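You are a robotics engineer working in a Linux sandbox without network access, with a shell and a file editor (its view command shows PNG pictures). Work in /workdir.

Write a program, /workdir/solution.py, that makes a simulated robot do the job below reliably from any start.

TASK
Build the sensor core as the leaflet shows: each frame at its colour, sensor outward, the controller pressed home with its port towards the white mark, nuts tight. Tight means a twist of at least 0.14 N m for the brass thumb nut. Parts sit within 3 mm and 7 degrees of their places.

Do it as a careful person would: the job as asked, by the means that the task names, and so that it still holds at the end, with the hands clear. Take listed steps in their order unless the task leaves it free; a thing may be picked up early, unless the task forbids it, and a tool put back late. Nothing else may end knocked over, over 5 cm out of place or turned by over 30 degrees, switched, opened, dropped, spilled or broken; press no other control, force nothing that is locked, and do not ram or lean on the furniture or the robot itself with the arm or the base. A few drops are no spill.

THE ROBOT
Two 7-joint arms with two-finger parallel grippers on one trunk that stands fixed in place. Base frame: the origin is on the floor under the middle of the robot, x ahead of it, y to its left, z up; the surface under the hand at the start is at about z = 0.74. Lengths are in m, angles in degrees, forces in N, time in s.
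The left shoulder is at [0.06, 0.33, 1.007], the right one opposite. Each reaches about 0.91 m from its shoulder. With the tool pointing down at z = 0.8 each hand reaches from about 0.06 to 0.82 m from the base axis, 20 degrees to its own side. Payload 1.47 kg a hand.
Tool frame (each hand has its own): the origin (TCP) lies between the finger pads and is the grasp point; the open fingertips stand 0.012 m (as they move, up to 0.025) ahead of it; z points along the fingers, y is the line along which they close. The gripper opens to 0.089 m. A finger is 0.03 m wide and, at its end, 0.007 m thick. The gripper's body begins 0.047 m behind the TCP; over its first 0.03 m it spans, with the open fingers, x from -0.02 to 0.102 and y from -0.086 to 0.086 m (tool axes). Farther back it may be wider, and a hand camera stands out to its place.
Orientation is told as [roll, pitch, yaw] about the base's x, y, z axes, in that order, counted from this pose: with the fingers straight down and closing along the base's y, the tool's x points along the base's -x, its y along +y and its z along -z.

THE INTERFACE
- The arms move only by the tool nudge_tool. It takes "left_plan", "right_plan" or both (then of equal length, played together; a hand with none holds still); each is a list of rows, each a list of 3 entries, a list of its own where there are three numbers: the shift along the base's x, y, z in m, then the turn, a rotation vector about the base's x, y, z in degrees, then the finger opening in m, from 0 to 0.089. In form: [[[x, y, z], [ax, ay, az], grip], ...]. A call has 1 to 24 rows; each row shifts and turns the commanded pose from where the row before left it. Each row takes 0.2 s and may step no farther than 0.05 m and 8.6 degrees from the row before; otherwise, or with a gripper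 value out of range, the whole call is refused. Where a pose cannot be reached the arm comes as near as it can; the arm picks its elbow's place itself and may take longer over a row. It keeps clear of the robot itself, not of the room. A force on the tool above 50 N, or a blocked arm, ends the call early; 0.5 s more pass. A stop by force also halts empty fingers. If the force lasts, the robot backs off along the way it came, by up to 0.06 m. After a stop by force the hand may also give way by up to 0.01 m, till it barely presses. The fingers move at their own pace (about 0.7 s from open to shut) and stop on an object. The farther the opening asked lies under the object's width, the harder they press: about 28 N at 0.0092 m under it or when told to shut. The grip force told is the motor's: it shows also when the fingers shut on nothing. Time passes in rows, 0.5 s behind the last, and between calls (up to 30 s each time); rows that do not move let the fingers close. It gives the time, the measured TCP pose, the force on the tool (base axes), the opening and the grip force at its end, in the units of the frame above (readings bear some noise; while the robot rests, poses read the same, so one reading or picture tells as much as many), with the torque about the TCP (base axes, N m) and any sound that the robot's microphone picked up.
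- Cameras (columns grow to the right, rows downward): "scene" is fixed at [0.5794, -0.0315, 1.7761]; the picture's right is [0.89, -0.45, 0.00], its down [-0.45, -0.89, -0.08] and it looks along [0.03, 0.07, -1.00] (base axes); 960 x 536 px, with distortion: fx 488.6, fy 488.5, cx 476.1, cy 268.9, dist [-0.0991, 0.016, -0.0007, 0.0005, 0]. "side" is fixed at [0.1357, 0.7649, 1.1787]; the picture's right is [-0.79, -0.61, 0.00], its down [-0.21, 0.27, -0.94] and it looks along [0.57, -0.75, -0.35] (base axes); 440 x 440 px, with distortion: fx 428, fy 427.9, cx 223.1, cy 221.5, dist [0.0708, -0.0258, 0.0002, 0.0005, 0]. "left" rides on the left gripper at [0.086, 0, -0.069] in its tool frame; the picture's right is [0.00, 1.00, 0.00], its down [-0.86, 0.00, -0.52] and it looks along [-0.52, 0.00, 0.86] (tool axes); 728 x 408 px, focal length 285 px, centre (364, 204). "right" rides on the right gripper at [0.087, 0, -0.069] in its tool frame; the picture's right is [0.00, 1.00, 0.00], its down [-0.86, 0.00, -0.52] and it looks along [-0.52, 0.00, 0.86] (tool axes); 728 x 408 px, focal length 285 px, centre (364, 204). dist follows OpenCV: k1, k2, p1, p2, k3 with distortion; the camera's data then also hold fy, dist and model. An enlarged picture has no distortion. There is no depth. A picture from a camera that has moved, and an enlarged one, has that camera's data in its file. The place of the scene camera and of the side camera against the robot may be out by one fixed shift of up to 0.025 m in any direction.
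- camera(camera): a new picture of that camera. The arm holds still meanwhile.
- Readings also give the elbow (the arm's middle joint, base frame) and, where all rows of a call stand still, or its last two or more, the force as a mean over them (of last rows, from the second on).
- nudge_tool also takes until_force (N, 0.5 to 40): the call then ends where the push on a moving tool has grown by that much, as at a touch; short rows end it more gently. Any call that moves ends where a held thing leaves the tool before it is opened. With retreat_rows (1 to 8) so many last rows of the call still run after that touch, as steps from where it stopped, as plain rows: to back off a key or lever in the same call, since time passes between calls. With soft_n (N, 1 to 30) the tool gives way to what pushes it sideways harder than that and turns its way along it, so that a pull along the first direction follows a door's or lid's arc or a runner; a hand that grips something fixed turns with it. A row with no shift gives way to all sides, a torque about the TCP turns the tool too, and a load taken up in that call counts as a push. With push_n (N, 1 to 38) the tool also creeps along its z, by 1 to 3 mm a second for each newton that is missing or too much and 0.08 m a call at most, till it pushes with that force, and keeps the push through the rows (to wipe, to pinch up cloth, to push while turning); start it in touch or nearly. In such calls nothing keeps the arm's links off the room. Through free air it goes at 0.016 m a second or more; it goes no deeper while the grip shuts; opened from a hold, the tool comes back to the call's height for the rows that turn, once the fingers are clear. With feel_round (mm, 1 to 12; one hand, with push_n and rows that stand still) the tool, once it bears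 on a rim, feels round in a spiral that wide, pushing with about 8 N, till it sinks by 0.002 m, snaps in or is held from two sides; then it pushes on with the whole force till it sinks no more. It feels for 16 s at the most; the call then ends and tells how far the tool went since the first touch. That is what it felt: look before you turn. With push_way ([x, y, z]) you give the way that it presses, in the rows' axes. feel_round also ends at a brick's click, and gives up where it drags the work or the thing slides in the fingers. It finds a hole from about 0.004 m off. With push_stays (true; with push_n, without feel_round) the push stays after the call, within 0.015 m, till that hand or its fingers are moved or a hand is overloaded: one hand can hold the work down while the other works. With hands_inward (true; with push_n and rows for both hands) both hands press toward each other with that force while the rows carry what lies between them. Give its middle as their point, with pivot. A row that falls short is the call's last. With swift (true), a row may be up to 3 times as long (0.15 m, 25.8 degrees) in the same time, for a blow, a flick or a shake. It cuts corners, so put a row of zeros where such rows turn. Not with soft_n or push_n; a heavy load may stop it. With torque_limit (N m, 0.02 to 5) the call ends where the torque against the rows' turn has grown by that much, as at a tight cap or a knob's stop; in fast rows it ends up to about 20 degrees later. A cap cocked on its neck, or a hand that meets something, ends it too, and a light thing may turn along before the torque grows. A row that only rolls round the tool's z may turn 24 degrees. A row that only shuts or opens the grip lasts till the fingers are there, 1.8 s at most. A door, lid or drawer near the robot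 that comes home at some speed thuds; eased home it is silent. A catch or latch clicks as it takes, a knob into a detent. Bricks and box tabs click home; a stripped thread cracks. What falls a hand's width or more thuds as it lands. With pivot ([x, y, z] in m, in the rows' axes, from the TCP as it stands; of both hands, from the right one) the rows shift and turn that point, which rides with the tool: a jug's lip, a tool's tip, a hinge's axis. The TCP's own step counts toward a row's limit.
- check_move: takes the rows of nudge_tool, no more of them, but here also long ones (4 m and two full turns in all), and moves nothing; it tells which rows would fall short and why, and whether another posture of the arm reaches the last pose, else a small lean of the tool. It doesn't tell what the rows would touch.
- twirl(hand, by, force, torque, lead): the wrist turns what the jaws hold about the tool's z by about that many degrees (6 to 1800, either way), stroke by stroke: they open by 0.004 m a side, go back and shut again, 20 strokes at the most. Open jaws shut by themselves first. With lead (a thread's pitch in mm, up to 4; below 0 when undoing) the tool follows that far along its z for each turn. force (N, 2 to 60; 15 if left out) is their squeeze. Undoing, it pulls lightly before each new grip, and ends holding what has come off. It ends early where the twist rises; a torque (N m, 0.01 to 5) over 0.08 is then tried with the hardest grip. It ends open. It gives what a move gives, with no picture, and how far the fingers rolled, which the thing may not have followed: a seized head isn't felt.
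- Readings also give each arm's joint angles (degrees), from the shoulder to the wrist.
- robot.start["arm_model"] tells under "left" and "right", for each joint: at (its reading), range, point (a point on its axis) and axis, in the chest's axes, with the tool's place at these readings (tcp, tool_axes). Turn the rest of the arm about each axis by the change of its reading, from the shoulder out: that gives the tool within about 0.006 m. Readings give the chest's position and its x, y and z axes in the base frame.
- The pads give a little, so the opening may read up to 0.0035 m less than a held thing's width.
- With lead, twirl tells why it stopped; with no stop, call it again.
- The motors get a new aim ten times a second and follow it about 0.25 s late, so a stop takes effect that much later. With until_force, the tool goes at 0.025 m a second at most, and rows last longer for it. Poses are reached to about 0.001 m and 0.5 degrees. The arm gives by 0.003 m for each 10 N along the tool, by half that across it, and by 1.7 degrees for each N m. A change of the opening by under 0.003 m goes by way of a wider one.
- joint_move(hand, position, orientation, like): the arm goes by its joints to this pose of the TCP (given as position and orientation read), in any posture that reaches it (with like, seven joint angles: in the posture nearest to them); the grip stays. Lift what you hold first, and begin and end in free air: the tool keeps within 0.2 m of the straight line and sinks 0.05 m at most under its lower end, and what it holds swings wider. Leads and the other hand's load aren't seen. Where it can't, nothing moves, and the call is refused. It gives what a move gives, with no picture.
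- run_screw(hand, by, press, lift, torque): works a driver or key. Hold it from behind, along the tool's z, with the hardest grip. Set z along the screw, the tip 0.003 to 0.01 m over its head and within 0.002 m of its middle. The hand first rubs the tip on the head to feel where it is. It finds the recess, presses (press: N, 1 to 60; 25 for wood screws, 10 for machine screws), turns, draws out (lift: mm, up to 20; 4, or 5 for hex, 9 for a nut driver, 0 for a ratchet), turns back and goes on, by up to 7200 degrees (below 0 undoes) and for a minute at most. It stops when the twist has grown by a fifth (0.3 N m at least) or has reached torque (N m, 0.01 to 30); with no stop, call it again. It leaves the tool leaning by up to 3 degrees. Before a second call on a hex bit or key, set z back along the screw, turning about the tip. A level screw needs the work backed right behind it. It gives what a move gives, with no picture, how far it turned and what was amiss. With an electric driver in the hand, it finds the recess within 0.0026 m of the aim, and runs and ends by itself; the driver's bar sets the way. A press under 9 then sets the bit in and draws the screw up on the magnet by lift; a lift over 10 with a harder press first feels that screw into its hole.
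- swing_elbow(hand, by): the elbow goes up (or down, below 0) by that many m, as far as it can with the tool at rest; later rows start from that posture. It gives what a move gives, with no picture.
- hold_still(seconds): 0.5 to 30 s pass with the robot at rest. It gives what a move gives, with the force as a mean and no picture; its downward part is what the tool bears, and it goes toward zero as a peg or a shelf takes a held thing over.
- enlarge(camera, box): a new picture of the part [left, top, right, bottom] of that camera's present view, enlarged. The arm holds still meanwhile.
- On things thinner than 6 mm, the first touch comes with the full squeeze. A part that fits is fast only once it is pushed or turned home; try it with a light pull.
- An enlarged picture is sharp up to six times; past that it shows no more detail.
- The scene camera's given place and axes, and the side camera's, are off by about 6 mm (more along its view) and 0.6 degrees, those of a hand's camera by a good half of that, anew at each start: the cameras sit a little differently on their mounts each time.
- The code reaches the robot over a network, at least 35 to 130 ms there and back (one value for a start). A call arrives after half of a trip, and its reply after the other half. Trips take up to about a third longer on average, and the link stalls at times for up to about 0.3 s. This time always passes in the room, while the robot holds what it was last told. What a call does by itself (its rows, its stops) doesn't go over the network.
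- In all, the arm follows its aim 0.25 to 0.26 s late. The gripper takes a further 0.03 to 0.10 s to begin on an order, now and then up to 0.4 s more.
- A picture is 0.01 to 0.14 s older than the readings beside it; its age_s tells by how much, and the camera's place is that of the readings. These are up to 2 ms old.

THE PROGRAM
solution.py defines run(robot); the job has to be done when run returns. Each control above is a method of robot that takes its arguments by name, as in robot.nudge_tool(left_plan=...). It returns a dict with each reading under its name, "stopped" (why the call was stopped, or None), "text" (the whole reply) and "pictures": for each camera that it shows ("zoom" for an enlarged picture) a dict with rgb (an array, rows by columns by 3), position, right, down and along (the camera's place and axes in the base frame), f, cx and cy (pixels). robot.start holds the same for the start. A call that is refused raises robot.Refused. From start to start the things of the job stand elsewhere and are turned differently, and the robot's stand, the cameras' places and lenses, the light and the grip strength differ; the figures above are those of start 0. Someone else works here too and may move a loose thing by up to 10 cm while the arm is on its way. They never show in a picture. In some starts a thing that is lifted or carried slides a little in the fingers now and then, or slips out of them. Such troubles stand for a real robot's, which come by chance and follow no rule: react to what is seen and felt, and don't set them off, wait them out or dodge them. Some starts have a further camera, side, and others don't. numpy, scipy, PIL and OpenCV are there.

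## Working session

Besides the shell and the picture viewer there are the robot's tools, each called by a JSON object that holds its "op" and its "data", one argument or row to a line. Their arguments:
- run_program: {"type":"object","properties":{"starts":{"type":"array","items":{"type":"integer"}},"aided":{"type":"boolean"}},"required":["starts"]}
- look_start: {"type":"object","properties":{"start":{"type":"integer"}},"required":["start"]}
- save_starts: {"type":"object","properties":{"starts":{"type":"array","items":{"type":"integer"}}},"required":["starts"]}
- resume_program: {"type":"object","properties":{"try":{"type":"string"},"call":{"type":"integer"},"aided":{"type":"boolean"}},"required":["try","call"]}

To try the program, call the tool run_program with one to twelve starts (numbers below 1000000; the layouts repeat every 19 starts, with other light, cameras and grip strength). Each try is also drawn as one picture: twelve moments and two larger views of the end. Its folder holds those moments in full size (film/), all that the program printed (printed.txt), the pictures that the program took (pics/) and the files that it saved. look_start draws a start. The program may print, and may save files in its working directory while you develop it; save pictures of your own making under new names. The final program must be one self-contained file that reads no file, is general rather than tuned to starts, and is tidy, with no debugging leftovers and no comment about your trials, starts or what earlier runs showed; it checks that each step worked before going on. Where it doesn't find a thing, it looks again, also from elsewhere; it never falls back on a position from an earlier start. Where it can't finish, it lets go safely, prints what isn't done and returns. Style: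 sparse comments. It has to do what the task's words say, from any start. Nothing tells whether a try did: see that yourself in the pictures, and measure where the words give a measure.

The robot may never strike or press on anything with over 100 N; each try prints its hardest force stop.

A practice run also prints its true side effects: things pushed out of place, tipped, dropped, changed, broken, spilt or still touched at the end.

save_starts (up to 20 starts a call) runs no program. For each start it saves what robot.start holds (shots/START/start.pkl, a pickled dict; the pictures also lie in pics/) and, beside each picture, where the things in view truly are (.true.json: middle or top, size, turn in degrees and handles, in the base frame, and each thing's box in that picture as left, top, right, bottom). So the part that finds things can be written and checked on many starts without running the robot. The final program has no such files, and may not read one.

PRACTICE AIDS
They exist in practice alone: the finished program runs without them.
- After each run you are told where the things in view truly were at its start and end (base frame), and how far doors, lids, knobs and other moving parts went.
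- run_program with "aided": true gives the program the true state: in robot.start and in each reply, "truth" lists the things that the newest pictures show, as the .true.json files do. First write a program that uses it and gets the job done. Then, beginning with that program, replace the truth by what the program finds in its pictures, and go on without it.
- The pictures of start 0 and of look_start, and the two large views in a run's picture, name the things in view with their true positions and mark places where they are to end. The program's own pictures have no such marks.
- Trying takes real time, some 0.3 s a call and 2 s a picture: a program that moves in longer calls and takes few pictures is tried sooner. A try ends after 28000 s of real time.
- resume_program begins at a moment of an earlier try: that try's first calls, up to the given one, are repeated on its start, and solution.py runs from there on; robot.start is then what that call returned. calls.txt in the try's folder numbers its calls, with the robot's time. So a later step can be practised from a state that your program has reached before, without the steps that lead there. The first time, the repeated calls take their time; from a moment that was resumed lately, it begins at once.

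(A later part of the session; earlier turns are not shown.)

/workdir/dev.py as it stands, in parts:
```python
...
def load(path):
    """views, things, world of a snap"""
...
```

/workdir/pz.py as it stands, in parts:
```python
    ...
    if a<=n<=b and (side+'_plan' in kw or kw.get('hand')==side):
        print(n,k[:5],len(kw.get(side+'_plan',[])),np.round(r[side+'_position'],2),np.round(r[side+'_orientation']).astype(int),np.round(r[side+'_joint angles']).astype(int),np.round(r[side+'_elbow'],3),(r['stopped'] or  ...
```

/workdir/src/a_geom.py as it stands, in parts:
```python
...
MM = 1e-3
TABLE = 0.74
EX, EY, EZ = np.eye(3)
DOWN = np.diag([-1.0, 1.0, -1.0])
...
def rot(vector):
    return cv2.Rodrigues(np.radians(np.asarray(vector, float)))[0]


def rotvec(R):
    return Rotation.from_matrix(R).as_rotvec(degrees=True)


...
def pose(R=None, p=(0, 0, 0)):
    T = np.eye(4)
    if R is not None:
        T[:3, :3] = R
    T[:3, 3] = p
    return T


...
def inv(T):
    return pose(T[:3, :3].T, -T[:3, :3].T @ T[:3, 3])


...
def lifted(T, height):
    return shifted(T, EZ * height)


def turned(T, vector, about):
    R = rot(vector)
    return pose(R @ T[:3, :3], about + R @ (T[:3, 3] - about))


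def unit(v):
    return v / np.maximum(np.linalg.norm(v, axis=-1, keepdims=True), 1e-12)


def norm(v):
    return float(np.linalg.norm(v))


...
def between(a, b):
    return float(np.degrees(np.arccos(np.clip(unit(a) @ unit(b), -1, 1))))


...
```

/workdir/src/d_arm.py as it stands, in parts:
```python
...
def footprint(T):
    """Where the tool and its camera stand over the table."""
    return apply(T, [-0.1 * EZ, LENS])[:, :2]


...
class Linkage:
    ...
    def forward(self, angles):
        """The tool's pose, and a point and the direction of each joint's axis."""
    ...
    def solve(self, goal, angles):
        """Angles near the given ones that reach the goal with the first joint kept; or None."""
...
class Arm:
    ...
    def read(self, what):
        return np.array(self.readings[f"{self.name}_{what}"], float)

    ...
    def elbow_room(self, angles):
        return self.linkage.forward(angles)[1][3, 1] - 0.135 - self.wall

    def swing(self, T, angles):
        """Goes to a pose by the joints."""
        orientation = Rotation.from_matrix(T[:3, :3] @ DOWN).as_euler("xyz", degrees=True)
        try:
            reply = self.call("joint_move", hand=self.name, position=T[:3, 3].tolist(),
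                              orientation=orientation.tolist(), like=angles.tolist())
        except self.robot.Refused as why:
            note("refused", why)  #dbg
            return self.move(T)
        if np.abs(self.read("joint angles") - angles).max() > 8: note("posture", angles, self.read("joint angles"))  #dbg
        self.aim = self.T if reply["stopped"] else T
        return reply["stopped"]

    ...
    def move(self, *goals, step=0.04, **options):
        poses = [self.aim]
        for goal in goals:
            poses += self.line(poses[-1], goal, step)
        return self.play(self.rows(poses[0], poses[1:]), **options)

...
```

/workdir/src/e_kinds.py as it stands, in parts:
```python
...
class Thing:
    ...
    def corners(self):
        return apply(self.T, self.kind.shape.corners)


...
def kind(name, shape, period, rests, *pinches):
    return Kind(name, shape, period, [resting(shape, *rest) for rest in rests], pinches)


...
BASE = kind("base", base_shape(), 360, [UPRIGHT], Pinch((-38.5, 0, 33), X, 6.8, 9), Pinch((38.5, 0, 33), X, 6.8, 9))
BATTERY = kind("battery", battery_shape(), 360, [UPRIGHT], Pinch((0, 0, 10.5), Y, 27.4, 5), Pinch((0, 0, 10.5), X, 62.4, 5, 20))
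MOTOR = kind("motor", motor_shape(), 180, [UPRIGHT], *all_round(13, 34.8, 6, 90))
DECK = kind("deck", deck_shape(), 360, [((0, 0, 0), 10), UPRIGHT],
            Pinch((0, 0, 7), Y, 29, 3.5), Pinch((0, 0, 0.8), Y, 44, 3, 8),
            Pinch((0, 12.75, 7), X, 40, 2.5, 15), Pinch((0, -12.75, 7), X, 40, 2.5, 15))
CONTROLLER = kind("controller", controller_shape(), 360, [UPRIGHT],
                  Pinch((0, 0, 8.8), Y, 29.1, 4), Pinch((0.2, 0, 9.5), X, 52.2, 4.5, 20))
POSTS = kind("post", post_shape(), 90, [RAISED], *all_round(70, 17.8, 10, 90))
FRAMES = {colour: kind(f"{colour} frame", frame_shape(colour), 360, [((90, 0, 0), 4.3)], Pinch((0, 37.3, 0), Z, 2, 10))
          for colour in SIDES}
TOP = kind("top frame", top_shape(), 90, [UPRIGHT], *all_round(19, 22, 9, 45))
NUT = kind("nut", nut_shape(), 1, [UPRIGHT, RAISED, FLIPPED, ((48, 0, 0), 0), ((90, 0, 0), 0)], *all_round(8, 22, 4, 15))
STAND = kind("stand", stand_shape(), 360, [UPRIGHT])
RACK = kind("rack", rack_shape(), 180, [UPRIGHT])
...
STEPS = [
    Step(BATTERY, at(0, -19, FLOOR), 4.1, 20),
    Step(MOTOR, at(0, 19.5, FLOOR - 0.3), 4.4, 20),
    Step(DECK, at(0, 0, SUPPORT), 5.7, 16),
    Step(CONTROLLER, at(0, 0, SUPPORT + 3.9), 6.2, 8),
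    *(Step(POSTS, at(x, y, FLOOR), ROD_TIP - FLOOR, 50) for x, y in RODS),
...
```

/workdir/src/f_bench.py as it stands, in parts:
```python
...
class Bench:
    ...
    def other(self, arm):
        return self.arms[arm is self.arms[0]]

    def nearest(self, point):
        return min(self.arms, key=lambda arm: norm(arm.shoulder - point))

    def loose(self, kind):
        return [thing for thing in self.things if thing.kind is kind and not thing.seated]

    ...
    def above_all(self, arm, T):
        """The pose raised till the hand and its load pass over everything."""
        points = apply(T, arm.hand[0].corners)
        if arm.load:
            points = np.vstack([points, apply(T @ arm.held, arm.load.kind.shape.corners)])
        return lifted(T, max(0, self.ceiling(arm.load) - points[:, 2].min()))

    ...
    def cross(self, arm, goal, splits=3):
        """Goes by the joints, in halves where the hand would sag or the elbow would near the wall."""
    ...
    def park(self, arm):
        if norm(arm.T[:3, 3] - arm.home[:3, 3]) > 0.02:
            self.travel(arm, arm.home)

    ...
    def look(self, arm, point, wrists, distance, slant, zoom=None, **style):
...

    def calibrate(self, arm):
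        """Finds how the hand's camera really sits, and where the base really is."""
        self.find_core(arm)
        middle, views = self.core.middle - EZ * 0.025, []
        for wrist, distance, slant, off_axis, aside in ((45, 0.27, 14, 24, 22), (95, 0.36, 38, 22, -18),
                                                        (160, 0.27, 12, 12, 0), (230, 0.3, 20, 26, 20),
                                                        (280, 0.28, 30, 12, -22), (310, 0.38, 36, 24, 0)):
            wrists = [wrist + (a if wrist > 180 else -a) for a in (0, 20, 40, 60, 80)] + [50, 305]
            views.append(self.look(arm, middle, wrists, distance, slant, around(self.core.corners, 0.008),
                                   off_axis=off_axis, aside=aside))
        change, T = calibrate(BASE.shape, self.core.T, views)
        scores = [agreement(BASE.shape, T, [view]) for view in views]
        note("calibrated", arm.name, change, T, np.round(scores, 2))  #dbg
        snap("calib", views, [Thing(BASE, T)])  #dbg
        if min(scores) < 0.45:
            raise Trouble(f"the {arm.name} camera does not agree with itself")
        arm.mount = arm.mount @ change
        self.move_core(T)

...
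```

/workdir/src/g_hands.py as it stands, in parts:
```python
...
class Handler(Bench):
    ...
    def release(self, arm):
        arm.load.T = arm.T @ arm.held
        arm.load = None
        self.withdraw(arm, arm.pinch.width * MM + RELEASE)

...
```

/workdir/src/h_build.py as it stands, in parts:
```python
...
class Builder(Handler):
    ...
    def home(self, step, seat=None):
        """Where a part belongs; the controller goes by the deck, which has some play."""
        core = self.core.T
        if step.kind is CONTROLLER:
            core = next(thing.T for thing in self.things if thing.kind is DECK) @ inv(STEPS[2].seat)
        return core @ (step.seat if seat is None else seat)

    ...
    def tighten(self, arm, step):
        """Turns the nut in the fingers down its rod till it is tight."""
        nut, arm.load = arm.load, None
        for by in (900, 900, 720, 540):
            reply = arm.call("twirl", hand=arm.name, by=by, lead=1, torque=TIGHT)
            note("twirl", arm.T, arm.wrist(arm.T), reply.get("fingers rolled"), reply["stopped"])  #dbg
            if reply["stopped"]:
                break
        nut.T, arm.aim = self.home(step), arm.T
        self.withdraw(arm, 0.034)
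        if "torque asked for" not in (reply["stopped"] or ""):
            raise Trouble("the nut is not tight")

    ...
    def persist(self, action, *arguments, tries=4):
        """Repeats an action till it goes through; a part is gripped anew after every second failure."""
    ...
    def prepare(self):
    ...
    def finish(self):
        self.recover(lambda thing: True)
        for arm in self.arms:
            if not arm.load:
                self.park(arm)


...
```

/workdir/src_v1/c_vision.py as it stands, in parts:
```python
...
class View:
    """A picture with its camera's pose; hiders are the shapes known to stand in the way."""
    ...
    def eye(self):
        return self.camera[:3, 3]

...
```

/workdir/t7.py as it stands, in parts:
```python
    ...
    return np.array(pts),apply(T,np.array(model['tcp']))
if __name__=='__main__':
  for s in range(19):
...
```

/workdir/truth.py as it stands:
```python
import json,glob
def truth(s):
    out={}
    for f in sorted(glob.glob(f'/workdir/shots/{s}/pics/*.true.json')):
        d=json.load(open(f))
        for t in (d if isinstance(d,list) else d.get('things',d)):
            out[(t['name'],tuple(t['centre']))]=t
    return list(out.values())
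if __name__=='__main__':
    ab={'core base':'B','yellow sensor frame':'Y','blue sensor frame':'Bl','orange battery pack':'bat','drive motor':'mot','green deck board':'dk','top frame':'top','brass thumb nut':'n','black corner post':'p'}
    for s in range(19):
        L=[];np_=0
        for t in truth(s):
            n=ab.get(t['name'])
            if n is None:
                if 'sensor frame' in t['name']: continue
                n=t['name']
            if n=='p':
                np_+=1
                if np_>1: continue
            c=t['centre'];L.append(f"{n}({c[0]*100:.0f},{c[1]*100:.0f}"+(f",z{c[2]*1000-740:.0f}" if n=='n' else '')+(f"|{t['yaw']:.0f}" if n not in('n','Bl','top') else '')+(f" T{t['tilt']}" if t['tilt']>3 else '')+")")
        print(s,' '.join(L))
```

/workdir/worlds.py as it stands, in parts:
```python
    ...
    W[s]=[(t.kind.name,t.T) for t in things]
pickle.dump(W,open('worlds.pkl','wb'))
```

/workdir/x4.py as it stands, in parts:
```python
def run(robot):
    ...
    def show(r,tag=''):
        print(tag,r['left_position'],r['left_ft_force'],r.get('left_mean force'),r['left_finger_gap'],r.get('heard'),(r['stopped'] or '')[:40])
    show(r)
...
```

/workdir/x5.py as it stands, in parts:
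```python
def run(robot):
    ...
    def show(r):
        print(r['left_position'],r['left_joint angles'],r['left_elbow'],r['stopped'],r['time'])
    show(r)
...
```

```bash
cd /workdir && cat > fake.py <<'E'
import sys,dev
from dev import *
from dev import _f
G=dev.__dict__
LOG=[]
G['note']=lambda *w: LOG.append(' '.join(map(_f,w)))
G['keep']=lambda *a,**k: None
K={k.name:k for k in [BASE,BATTERY,MOTOR,DECK,CONTROLLER,POSTS,TOP,NUT,STAND,RACK,*FRAMES.values()]}
class Fake:
    class Refused(Exception): pass
    def __init__(s,n):
        s.start=pickle.load(open(f'shots/{n}/start.pkl','rb'));s.t=0;s.calls=0;s.minroom=1;s.j7=0;s.sag=0;s.swings=0;s.near=9
    def put(s,a,T,q):
        r=a.readings;r[a.name+'_position']=T[:3,3];r[a.name+'_orientation']=Rotation.from_matrix(T[:3,:3]@DOWN).as_euler('xyz',degrees=True);r[a.name+'_joint angles']=q
        r[a.name+'_ft_force']=[0,0,0]
    def check(s,a,q):
        if a.side<0 and s.swings>6: s.minroom=min(s.minroom,a.elbow_room(q))
        s.j7=max(s.j7,abs(q[6]))
    def joint_move(s,hand,position,orientation,like):
        a=s.b.arms[hand=='right'];q0=a.read('joint angles');q=np.array(like);s.calls+=1;s.swings+=1
        T=pose(Rotation.from_euler('xyz',orientation,degrees=True).as_matrix()@DOWN,position)
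        s.t+=.8+max(np.abs(q-q0).max()/50,norm(T[:3,3]-a.T[:3,3])/.25)
        o=s.b.other(a)
        for x in np.linspace(q0,q,12):
            s.check(a,x);P=a.linkage.forward(x)[0];s.sag=max(s.sag,s.b.above_all(a,P)[2,3]-P[2,3])
            s.near=min(s.near,np.linalg.norm(footprint(P)[:,None]-footprint(o.T),axis=-1).min())
        s.put(a,T,q);return dict(stopped=None)
    def nudge_tool(s,left_plan=None,right_plan=None,until_force=None):
        a=s.b.arms[left_plan is None];T=a.aim;q=a.read('joint angles');s.calls+=1;s.t+=.6
        for sh,tu,g in left_plan or right_plan:
            T=pose(rot(tu)@T[:3,:3],T[:3,3]+sh);s.t+=max(.2,norm(sh)/.025 if until_force else 0)
            for _ in range(3):
                P,pts,ax=a.linkage.forward(q);e=np.r_[T[:3,3]-P[:3,3],np.radians(rotvec(T[:3,:3]@P[:3,:3].T))]
                J=np.c_[np.cross(ax,P[:3,3]-pts),ax].T;q=q+np.degrees(J.T@np.linalg.solve(J@J.T+1e-5*np.eye(6),e))
            s.check(a,q)
        a.readings[a.name+'_finger_gap']=g if g>0 else s.width
        s.put(a,T,q);return dict(stopped=None)
    def twirl(s,**k): s.t+=160;return dict(stopped='torque asked for')
Arm.view=lambda s,p=None:(setattr(s.robot,'t',s.robot.t+.7),View(s.lens,np.eye(4)))[1]
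G['fit']=lambda shape,T,*a,**k:(.9,T)
G['refined']=lambda kind,T,*a,**k:Thing(kind,T,.8)
G['search']=lambda *a,**k:[]
G['sweep']=lambda shape,poses,*a,**k:[(1,poses[len(poses)//2])]
G['tint']=lambda *a,**k:.8
G['agreement']=lambda *a,**k:.8
G['calibrate']=lambda shape,T,v:(np.eye(4),T)
G['judged']=lambda kind,T,*a,**k:Thing(kind,T,.8)
class B(Builder):
    def survey(s):
        for a in s.arms: s.park(a)
        s.things=[Thing(K[n],T,.8,True) for n,T in s.world];s.core=s.loose(BASE)[0];s.core.seated=True
    def sort_frames(s):
        m=np.mean([t.middle for t in s.things if t.kind in FRAMES.values()],0)
        for w in ((45,60),(110,90,300)): s.look(s.nearest(m),m,w,.34,36)
    def pick(s,thing,grasp):
        s.robot.width=grasp.pinch.width*MM;super().pick(thing,grasp)
        T=grasp.arm.T;s.picks.append(f"{thing.kind.name[:3]}:{grasp.arm.name[0]}"+(f"{grasp.cost:.0f}" if grasp.cost else ''))
    def lower(s,arm,goal):
        t=arm.load;super().lower(arm,goal);s.picks[-1]+='*'
        rest=min(t.kind.stable,key=lambda r:between(t.T[2,:3],r[2,:3]));up=t.T[:3,:3]@rest[2,:3]
        t.T=turned(t.T,unit(np.cross(up,EZ))*between(up,EZ),t.middle);t.T=lifted(t.T,TABLE-t.corners[:,2].min())
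    def insert(s,arm,step,seat):
        arm.move(s.home(step,seat)@inv(arm.held),step=.005);s.robot.t+=12
        if step.kind is NUT: return s.tighten(arm,step)
        s.release(arm)
    def press(s,arm,home): s.robot.t+=20
def simulate(n,world=None,steps=None):
    r=Fake(n);b=B(r);r.b=b;b.world=world or W[n];b.picks=[];LOG.clear();t0=time.time()
    try:
        b.prepare()
        for st in steps or STEPS:
            if st.kind is NUT and not b.loose(NUT): break
            b.persist(b.attempt,st,tries=5)
        b.finish()
    except Lost as e: print('LOST',e,st.kind.name if 'st' in dir() else '')
    print(n,f"t={r.t:.0f} calls={r.calls} swings={r.swings} room={r.minroom*1e3:.0f} j7={r.j7:.0f} sag={r.sag*1e3:.0f} near={r.near:.2f} cpu={time.time()-t0:.0f}",' '.join(b.picks),flush=True)
    return b
W=pickle.load(open('worlds.pkl','rb'))
for n in (1,6,8,9,14,15): W[n]=W[n][:-1]
if __name__=='__main__':
    for n in map(int,sys.argv[1:]): simulate(n)
E
export OMP_NUM_THREADS=1; (timeout 550 python3 fake.py 0 1 2 3 4 5 6 7 8 9 > v/f0.txt 2>&1 &  timeout 550 python3 fake.py 10 11 12 13 14 15 16 17 18 > v/f1.txt 2>&1; wait); cat v/f0.txt v/f1.txt
```

```text
0 t=1901 calls=418 swings=155 room=2 j7=153 sag=4 near=0.19 cpu=36 bas:l* bat:l mot:l7 dec:r22 con:l48* con:l pos:r pos:r pos:r pos:r blu:l gre:l red:l yel:l top:l7 nut:l nut:r nut:r14* nut:l nut:r46* nut:l
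1 t=1527 calls=341 swings=131 room=13 j7=147 sag=0 near=0.11 cpu=24 bas:r* bat:r mot:r dec:r con:l7 pos:r pos:r pos:r pos:r blu:l gre:l red:l yel:l top:l nut:r nut:r nut:r
LOST trying again did not help nut
2 t=1375 calls=424 swings=148 room=4 j7=157 sag=4 near=0.17 cpu=125 bas:l* bat:l7 mot:r dec:r con:l24* con:l pos:r pos:r pos:r pos:r blu:l gre:l* gre:l red:l yel:l top:l nut:l nut:r18* nut:r18* nut:r18* nut:r18* nut:r18*
3 t=1745 calls=351 swings=141 room=3 j7=153 sag=0 near=0.13 cpu=21 bat:l mot:l dec:r15 con:l pos:l pos:r pos:r pos:r blu:l gre:l red:l yel:l top:l nut:l nut:l nut:r nut:r
4 t=1789 calls=379 swings=143 room=2 j7=157 sag=5 near=0.19 cpu=27 bat:r mot:l dec:r22 con:l pos:r pos:r pos:r pos:r blu:l* blu:l gre:l red:l yel:l top:l nut:r nut:r nut:r nut:r18* nut:r
5 t=1766 calls=365 swings=142 room=4 j7=154 sag=0 near=0.17 cpu=20 bat:l7 mot:l dec:r con:l pos:l pos:r pos:r pos:r blu:l gre:l red:l yel:l* yel:l top:l nut:l nut:l nut:r nut:r
6 t=1574 calls=354 swings=133 room=28 j7=148 sag=3 near=0.17 cpu=18 bas:r* bat:l mot:l dec:r con:r51* con:r pos:r pos:r pos:r pos:r blu:l gre:l red:l yel:l top:l nut:r nut:r nut:r
7 t=1793 calls=370 swings=138 room=99 j7=156 sag=6 near=0.17 cpu=18 bas:l7* bat:r mot:r7 dec:r29 con:r56* con:r pos:r pos:r pos:r pos:r blu:l gre:l red:l yel:l top:l nut:r nut:r nut:r nut:r
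8 t=1524 calls=346 swings=134 room=2 j7=155 sag=3 near=0.19 cpu=19 bat:r14 mot:l dec:r con:l pos:l pos:r pos:r pos:r blu:l gre:l red:l* red:l yel:l top:l nut:r nut:r nut:r
9 t=1575 calls=355 swings=132 room=3 j7=157 sag=0 near=0.19 cpu=21 bas:l* bat:l7 mot:l dec:r con:l27 pos:r pos:r pos:r pos:r blu:l gre:l red:l yel:l top:l nut:r10* nut:r nut:r nut:r
10 t=1776 calls=372 swings=136 room=3 j7=155 sag=0 near=0.18 cpu=26 bas:l* bat:r mot:l dec:r con:l pos:r pos:r pos:r pos:r blu:l gre:l red:l* red:l yel:l top:l nut:r nut:r nut:r nut:r
11 t=1701 calls=341 swings=132 room=11 j7=156 sag=0 near=0.16 cpu=21 bat:r mot:l dec:r con:r pos:r pos:r pos:r pos:r blu:l gre:l red:l yel:l top:l nut:r nut:r nut:r nut:r
12 t=1843 calls=395 swings=147 room=2 j7=155 sag=5 near=0.19 cpu=29 bas:l* bat:l mot:r dec:r15 con:l32* con:l pos:r pos:r pos:r pos:r blu:l gre:l red:l yel:l top:l nut:r nut:r nut:r nut:r18* nut:r
13 t=1712 calls=343 swings=136 room=3 j7=155 sag=3 near=0.17 cpu=22 bat:r mot:r dec:r con:r7 pos:r pos:r pos:r pos:r blu:r14 gre:l red:l yel:l top:l nut:r nut:r nut:r nut:r
14 t=1599 calls=362 swings=138 room=3 j7=151 sag=5 near=0.16 cpu=29 bas:l* bat:l mot:l dec:r22 con:l24* con:r pos:l pos:r pos:r pos:r blu:l gre:l red:l yel:l27 top:l nut:l nut:r nut:l
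15 t=1539 calls=342 swings=133 room=2 j7=154 sag=0 near=0.17 cpu=31 bas:l* bat:l mot:l dec:r con:l pos:r pos:r pos:r pos:r blu:l gre:l red:l yel:l top:l nut:l nut:l nut:l
16 t=1716 calls=342 swings=133 room=25 j7=149 sag=0 near=0.13 cpu=21 bat:r mot:r dec:r con:r pos:r pos:r pos:r pos:r blu:l gre:l red:r yel:l top:l nut:r nut:r nut:r nut:r
17 t=1745 calls=362 swings=138 room=3 j7=158 sag=0 near=0.16 cpu=22 bas:l* bat:r7 mot:l dec:r con:l pos:r pos:r pos:r pos:r blu:l gre:l red:l yel:l top:l nut:l nut:l nut:r nut:l
18 t=1716 calls=349 swings=134 room=3 j7=155 sag=7 near=0.16 cpu=23 bat:r20 mot:l dec:r con:l pos:r pos:r pos:r pos:r blu:l gre:r14 red:l yel:l top:l nut:r nut:l nut:r nut:r
```

```bash
cd /workdir && ls && wc -l src/*.py dbg.py fake.py && cat mk && nproc
```

```text
__pycache__
cal0.py
calL3.pkl
calR3.pkl
calx.pkl
dbg.py
dev.py
fake.py
lib0.py
meas.py
mk
mkx
mont.py
mounts3.pkl
ortho.py
parts3.pkl
pics
pz.py
r3.pkl
runs
shots
solution.py
src
src_v1
start0
t1.py
t10.py
t11.py
t12.py
t13.py
t2.py
t3.py
t4.py
t5.py
t6.py
t7.py
t8.py
t9.py
truth.py
v
worlds.pkl
worlds.py
x1.py
x2.py
x3.py
x4.py
x5.py
   243 src/a_geom.py
   200 src/b_models.py
   296 src/c_vision.py
   231 src/d_arm.py
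   154 src/e_kinds.py
   315 src/f_bench.py
   243 src/g_hands.py
   336 src/h_build.py
    57 dbg.py
    81 fake.py
  2156 total
#!/bin/bash
# ./mk: development build; ./mk final: the clean program
cd /workdir
if [ "$1" = final ]; then cat src/[a-y]_*.py | grep -v '#dbg' > solution.py
else cat src/[a-y]_*.py dbg.py $1 > solution.py; fi
python3 -m py_compile solution.py && python3 -m pyflakes solution.py 2>/dev/null | head
2
```

```bash
cd /workdir && cat src/e_kinds.py src/d_arm.py
```

```text
# ---------------------------------------------------------------- the kinds of things

@dataclass(frozen=True)
class Pinch:
    """A place to grip, in mm: the fingers close along `across` with their tips `depth` past the centre."""
    centre: tuple
    across: tuple
    width: float
    depth: float
    cost: float = 0


@dataclass(eq=False)
class Kind:
    """A rest is a pose in which the thing can lie on the table; after `period` degrees it looks the same."""
    name: str
    shape: Shape
    period: float
    rests: list
    pinches: tuple = ()

    @property
    def stable(self):
        return [rest for rest in self.rests if np.abs(rest[2, :3]).max() > 0.99]

    def tipping(self, rest):
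        """From how far off a rest the thing still drops back into it, with a good margin."""
        corners = apply(rest, self.shape.corners)
        return 0.55 * np.degrees(np.arctan2(np.ptp(corners[:, :2], axis=0).min(), np.ptp(corners[:, 2])))

    def headings(self, rest, step):
        period = self.period if abs(rest[2, 2]) > 0.99 else 360
        return np.linspace(0, period, int(period / step) + 1, endpoint=False)


@dataclass(eq=False)
class Thing:
    kind: Kind
    T: np.ndarray
    score: float = 0.0
    measured: bool = False
    seated: bool = False

    @property
    def body(self):
        return self.kind.shape, self.T

    @property
    def middle(self):
        return apply(self.T, self.kind.shape.middle)

    @property
    def corners(self):
        return apply(self.T, self.kind.shape.corners)


def resting(shape, turn=(0, 0, 0), height=0.0):
    R = rot(turn)
    middle = R @ shape.middle
    return pose(R, (-middle[0], -middle[1], height * MM - (shape.corners @ R[2]).min()))


def kind(name, shape, period, rests, *pinches):
    return Kind(name, shape, period, [resting(shape, *rest) for rest in rests], pinches)


def all_round(height, width, depth, step):
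    return [Pinch((0, 0, height), tuple(towards(a)), width, depth) for a in range(0, 180, step)]


X, Y, Z = (1, 0, 0), (0, 1, 0), (0, 0, 1)
UPRIGHT, RAISED, FLIPPED = ((0, 0, 0), 0), ((0, 0, 0), 8), ((180, 0, 0), 0)
BASE = kind("base", base_shape(), 360, [UPRIGHT], Pinch((-38.5, 0, 33), X, 6.8, 9), Pinch((38.5, 0, 33), X, 6.8, 9))
BATTERY = kind("battery", battery_shape(), 360, [UPRIGHT], Pinch((0, 0, 10.5), Y, 27.4, 5), Pinch((0, 0, 10.5), X, 62.4, 5, 20))
MOTOR = kind("motor", motor_shape(), 180, [UPRIGHT], *all_round(13, 34.8, 6, 90))
DECK = kind("deck", deck_shape(), 360, [((0, 0, 0), 10), UPRIGHT],
            Pinch((0, 0, 7), Y, 29, 3.5), Pinch((0, 0, 0.8), Y, 44, 3, 8),
            Pinch((0, 12.75, 7), X, 40, 2.5, 15), Pinch((0, -12.75, 7), X, 40, 2.5, 15))
CONTROLLER = kind("controller", controller_shape(), 360, [UPRIGHT],
                  Pinch((0, 0, 8.8), Y, 29.1, 4), Pinch((0.2, 0, 9.5), X, 52.2, 4.5, 20))
POSTS = kind("post", post_shape(), 90, [RAISED], *all_round(70, 17.8, 10, 90))
FRAMES = {colour: kind(f"{colour} frame", frame_shape(colour), 360, [((90, 0, 0), 4.3)], Pinch((0, 37.3, 0), Z, 2, 10))
          for colour in SIDES}
TOP = kind("top frame", top_shape(), 90, [UPRIGHT], *all_round(19, 22, 9, 45))
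NUT = kind("nut", nut_shape(), 1, [UPRIGHT, RAISED, FLIPPED, ((48, 0, 0), 0), ((90, 0, 0), 0)], *all_round(8, 22, 4, 15))
STAND = kind("stand", stand_shape(), 360, [UPRIGHT])
RACK = kind("rack", rack_shape(), 180, [UPRIGHT])

LEVEL, FREE = (5, 5, 0.01, 0.002, 0.002, 5), (4, 4, 4, 5, 5, 5)


def judged(kind, T, views, hiders=(), play=LEVEL, reaches=(1.6, 1.0, 0.6)):
    """The thing as fitted from that pose, scored by its edges and its colours."""
    edges, T = fit(kind.shape, T, views, play, hiders=hiders, reaches=reaches)
    return Thing(kind, T, np.sqrt(edges * max(0.0, tint(kind.shape, T, views, hiders))))


def levelled(thing):
    """The pose without the small tilt that a fit leaves on a thing that rests."""
    for rest in thing.kind.stable:
        up = thing.T[:3, :3] @ rest[2, :3]
        if between(up, EZ) < np.degrees(0.0009 / thing.kind.shape.radius):
            return turned(thing.T, np.degrees(np.cross(up, EZ)), thing.middle)
    return thing.T


def refined(kind, T, views, span, turns, hiders=(), play=LEVEL, step=0.0015):
    """The best fit near a pose, within a span and over the given turns about the vertical."""
    middle = apply(T, kind.shape.middle)
    poses = [turned(T, EZ * angle, middle) for angle in turns]
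    found = sweep(kind.shape, poses, views, grid(span, step), step, hiders, keep=min(3, len(poses)))
    return max((judged(kind, T, views, hiders, play) for _, T in found), key=lambda thing: thing.score)


def search(kind, view, centre, span, rests=None, keep=3, hiders=()):
    """Things of a kind in a picture, the likeliest first."""
    fine, found = np.degrees(0.0025 / kind.shape.radius), []
    for rest in kind.rests[:1] if rests is None else rests:
        seeds = spots(kind.shape, rest, kind.headings(rest, max(6, 1.5 * fine)), view, centre, span, keep)
        for score, T in seeds:
            if score > 0.55 * seeds[0][0]:
                turns = kind.headings(rest, fine)
                if kind.shape.radius > 0.085:
                    turns = np.arange(-6, 7) * fine
                found.append(refined(kind, T, [view], 0.009, turns, hiders))
    return sorted(found, key=lambda thing: -thing.score)


@dataclass(frozen=True, eq=False)
class Step:
    """A part's seat in the core, how far above it the fit begins (mm), and the tool's greatest lean there."""
    kind: Kind
    seat: np.ndarray
    entry: float
    lean: float

    def seats(self):
        return [self.seat @ at(yaw=a) for a in range(0, 360, max(15, int(self.kind.period)))]


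RODS = quarters([ROD, ROD])
FOOT = np.array([(x, y, 0.006) for x, y in product(np.linspace(-0.07, 0.07, 15), repeat=2)])
STEPS = [
    Step(BATTERY, at(0, -19, FLOOR), 4.1, 20),
    Step(MOTOR, at(0, 19.5, FLOOR - 0.3), 4.4, 20),
    Step(DECK, at(0, 0, SUPPORT), 5.7, 16),
    Step(CONTROLLER, at(0, 0, SUPPORT + 3.9), 6.2, 8),
    *(Step(POSTS, at(x, y, FLOOR), ROD_TIP - FLOOR, 50) for x, y in RODS),
    *(Step(FRAMES[colour], at(yaw=SIDES[colour] + 90) @ at(0, -ROD, FLOOR + 41.8) @ pose(rot(EX * 90)), 72.2, 50)
      for colour in ("blue", "green", "red", "yellow")),
    Step(TOP, at(0, 0, FLOOR + POST), ROD_TIP - FLOOR - POST, 20),
    *(Step(NUT, at(x, y, FLOOR + POST + 3), ROD_TIP - FLOOR - POST - 3, 1) for x, y in RODS),
]

# ---------------------------------------------------------------- the arms

LENS = np.array([0.0866, 0, -0.0693])
LENS_AXES = np.array([[0, -0.8563, -0.5165], [1, 0, 0], [0, -0.5165, 0.8563]])
OPEN = 0.089


def tool(p, yaw, lean=(0, 0, 0)):
    return pose(rot(lean) @ rz(yaw) @ DOWN, p)


def split(T):
    """A tool pose's lean from straight down, as a rotation vector, and its yaw."""
    lean = unit(np.cross(-EZ, T[:3, 2])) * between(-EZ, T[:3, 2])
    return lean, heading(rot(-lean) @ T[:3, 1]) - 90


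def footprint(T):
    """Where the tool and its camera stand over the table."""
    return apply(T, [-0.1 * EZ, LENS])[:, :2]


def stance(point, azimuth, distance, slant=20.0, off_axis=20.0, aside=0.0):
    """The tool pose whose camera sees the point from that azimuth, at that slant from the vertical."""
    R = rz(azimuth + 180) @ rot(EY * (off_axis - slant)) @ DOWN
    return pose(R, point - R @ (LENS + distance * rot(-EY * off_axis) @ rot(EX * aside) @ EZ))


def zoom_box(pixels, size):
    """A box of the picture's proportions round the pixels."""
    low, high = np.clip(pixels.min(0), 0, size), np.clip(pixels.max(0), 0, size)
    half = size * np.clip(((high - low + 8) / size).max(), 1 / 6, 1) / 2
    middle = np.clip((low + high) / 2, half, size - half)
    return [int(round(v)) for v in (*(middle - half), *(middle + half))]


def camera_pose(picture):
    u, _, vt = np.linalg.svd(np.array([picture["right"], picture["down"], picture["along"]]).T)
    return pose(u @ vt, picture["position"])


HOMES = {1: tool((0.27, 0.46, 1.02), 70), -1: tool((0.31, -0.33, 1.02), -38)}


class Linkage:
    """An arm's joints, from their axes and the tool's pose at one set of angles."""

    def __init__(self, model, chest, T):
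        self.zero, self.T = np.array(model["at"]), T
        self.points, self.axes = apply(chest, model["point"]), model["axis"] @ chest[:3, :3].T

    def forward(self, angles):
        """The tool's pose, and a point and the direction of each joint's axis."""
        T, points, axes = np.eye(4), [], []
        for point, axis, angle in zip(self.points, self.axes, angles - self.zero):
            points.append(apply(T, point))
            axes.append(T[:3, :3] @ axis)
            T = T @ turned(np.eye(4), unit(axis) * angle, point)
        return T @ self.T, np.array(points), np.array(axes)

    def solve(self, goal, angles):
        """Angles near the given ones that reach the goal with the first joint kept; or None."""
        angles = np.array(angles, float)
        for _ in range(25):
            T, points, axes = self.forward(angles)
            error = np.r_[goal[:3, 3] - T[:3, 3], 0.2 * np.radians(rotvec(goal[:3, :3] @ T[:3, :3].T))]
            if norm(error) < 2e-4:
                return angles
            J = np.c_[np.cross(axes, T[:3, 3] - points), 0.2 * axes][1:]
            step = np.degrees(np.linalg.solve(J @ J.T + 2e-5 * np.eye(6), J @ error))
            angles[1:] += step * min(1, 20 / np.abs(step).max())
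        return None


class Arm:
    def __init__(self, robot, readings, name):
        self.robot, self.readings, self.name = robot, readings, name
        self.side = 1 if name == "left" else -1
        self.shoulder = np.array([0.06, 0.33 * self.side, 1.007])
        self.grip, self.aim, self.mount = min(self.gap, OPEN), self.T, np.eye(4)
        self.lens = robot.start["pictures"][name]
        self.load = self.held = self.pinch = None
        chest = pose(np.array(readings["chest axes"]).T, readings["chest position"])
        self.linkage, self.wall = Linkage(readings["arm_model"][name], chest, self.T), -0.48
        self.home, self.avoid = HOMES[self.side], footprint(HOMES[-self.side])

    def read(self, what):
        return np.array(self.readings[f"{self.name}_{what}"], float)

    @property
    def T(self):
        R = Rotation.from_euler("xyz", self.read("orientation"), degrees=True).as_matrix()
        return pose(R @ DOWN, self.read("position"))

    @property
    def gap(self):
        return float(self.read("finger_gap"))

    @property
    def force(self):
        return self.read("ft_force")

    @property
    def holds(self):
        return self.gap > max(0.0006, self.pinch.width * MM - 0.005)

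    def call(self, control, **arguments):
        reply = getattr(self.robot, control)(**arguments)
        self.readings.update(reply)
        return reply

    def wrist(self, T):
        """How far the wrist is wound, from 0 to 360; at both ends the camera faces the shoulder."""
        return (self.side * (split(T)[1] - heading(T[:3, 3] - self.shoulder)) + 10) % 360 - 10

    def stretch(self, T):
        d = T[:3, 3] - 0.247 * T[:3, 2] - self.shoulder
        axial = d @ T[:3, 2]
        return np.hypot(axial, norm(d - axial * T[:3, 2]) - 0.076)

    def posture(self, T):
        """Joint angles for a pose, with the elbow as upright as the wall lets it be."""
        azimuth = -self.side * heading(T[:3, 3] - 0.247 * T[:3, 2] - self.shoulder)
        angles = self.linkage.solve(T, [azimuth, 0, 0, 110, 0, 70, self.wrist(T) - 180])
        for _ in range(14):
            if angles is None or self.elbow_room(angles) > 0.025:
                break
            inward = self.linkage.solve(T, angles + np.eye(7)[0] * 4 * np.sign(angles[1]))
            if inward is None or abs(inward[6]) > 172 or self.elbow_room(inward) < self.elbow_room(angles) + 0.0005:
                break
            angles = inward
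        return angles

    def elbow_room(self, angles):
        return self.linkage.forward(angles)[1][3, 1] - 0.135 - self.wall

    def swing(self, T, angles):
        """Goes to a pose by the joints."""
        orientation = Rotation.from_matrix(T[:3, :3] @ DOWN).as_euler("xyz", degrees=True)
        try:
            reply = self.call("joint_move", hand=self.name, position=T[:3, 3].tolist(),
                              orientation=orientation.tolist(), like=angles.tolist())
        except self.robot.Refused as why:
            note("refused", why)  #dbg
            return self.move(T)
        if np.abs(self.read("joint angles") - angles).max() > 8: note("posture", angles, self.read("joint angles"))  #dbg
        self.aim = self.T if reply["stopped"] else T
        return reply["stopped"]

    def line(self, start, goal, step):
        """Poses from start to goal, turning the way round that the wrist can go."""
        (lean0, yaw0), (lean1, yaw1) = split(start), split(goal)
        swing = wrap(heading(goal[:3, 3] - self.shoulder) - heading(start[:3, 3] - self.shoulder))
        turn = self.side * (self.wrist(goal) - self.wrist(start)) + swing
        shift = goal[:3, 3] - start[:3, 3]
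        count = int(max(norm(shift) / step, (norm(lean1 - lean0) + abs(turn)) / 7.5)) + 1
        return [tool(start[:3, 3] + shift * s, yaw0 + turn * s, lean0 + (lean1 - lean0) * s)
                for s in np.arange(1, count + 1) / count]

    def rows(self, start, poses):
        return [[(b[:3, 3] - a[:3, 3]).tolist(), rotvec(b[:3, :3] @ a[:3, :3].T).tolist(), self.grip]
                for a, b in zip([start, *poses], poses)]

    def play(self, rows, **options):
        for k in range(0, len(rows), 24):
            reply = self.call("nudge_tool", **{f"{self.name}_plan": rows[k:k + 24]}, **options)
            if reply["stopped"]:
                note("stop", self.name, reply["stopped"], self.force)  #dbg
                self.aim = self.T
                break
            for shift, turn, _ in rows[k:k + 24]:
                self.aim = pose(rot(turn) @ self.aim[:3, :3], self.aim[:3, 3] + shift)
        return reply["stopped"]

    def move(self, *goals, step=0.04, **options):
        poses = [self.aim]
        for goal in goals:
            poses += self.line(poses[-1], goal, step)
        return self.play(self.rows(poses[0], poses[1:]), **options)

    def miss(self, goal, point):
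        """The shift of a point in the tool frame, and the turn, that are left to reach the goal."""
        return apply(goal, point) - apply(self.T, point), rotvec(goal[:3, :3] @ self.T[:3, :3].T)

    def steer(self, shift, turn, point, count=1, **options):
        """Shifts that point and turns about it; turns finer than the arm can make are left out."""
        turn = np.clip(np.where(np.abs(turn) > 0.3, 0.8 * turn, 0), -5, 5)
        lever = self.T[:3, :3] @ point
        shift = shift + lever - rot(turn) @ lever
        count = max(count, int(norm(shift) / 0.02) + 1)
        return self.play([[(shift / count).tolist(), (turn / count).tolist(), self.grip]] * count, **options)

    def settle(self, goal, point=np.zeros(3), within=0.7 * MM):
        for _ in range(6):
            shift, turn = self.miss(goal, point)
            if np.abs(shift).max() < within and np.abs(turn).max() < 0.45:
                return
            self.steer(0.8 * shift, turn, point)

    def fingers(self, opening):
        self.grip = float(np.clip(opening, 0, OPEN))
        self.play(self.rows(self.aim, [self.aim]))

    @property
    def hand(self):
        return hand_shape(round(self.gap / MM)), self.T

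    def reaches(self, T):
        return (self.stretch(T) < 0.638 and 25 < self.wrist(T) < 318
                and norm((T[:3, 3] - 0.247 * T[:3, 2] - self.shoulder)[:2]) > 0.2
                and apply(T, hand_shape(89).corners)[:, 1].min() - 0.02 > self.wall
                and (np.linalg.norm(footprint(T)[:, None] - self.avoid, axis=-1) > [[0.21, 0.18], [0.18, 0.15]]).all())

    def works(self, T, height):
        return self.reaches(T) and self.reaches(lifted(T, height))

    def view(self, points=None):
        """A picture from the hand's camera, enlarged round the points if there are any."""
        self.call("hold_still", seconds=0.5)
        if points is None:
            picture = self.robot.camera(camera=self.name)["pictures"][self.name]
        else:
            whole = View(self.lens, self.T @ pose(LENS_AXES, LENS) @ self.mount)
            box = zoom_box(whole.project(points), whole.size)
            picture = self.robot.enlarge(camera=self.name, box=box)["pictures"]["zoom"]
        axes = camera_pose(picture)[:3, :3]
        camera = pose(axes, self.T[:3, 3] + axes @ LENS_AXES.T @ LENS)
        fingers = Shape()
        fingers.solids = self.hand[0].solids[:6]
        return View(picture, camera @ self.mount, [(fingers, self.T)])
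```

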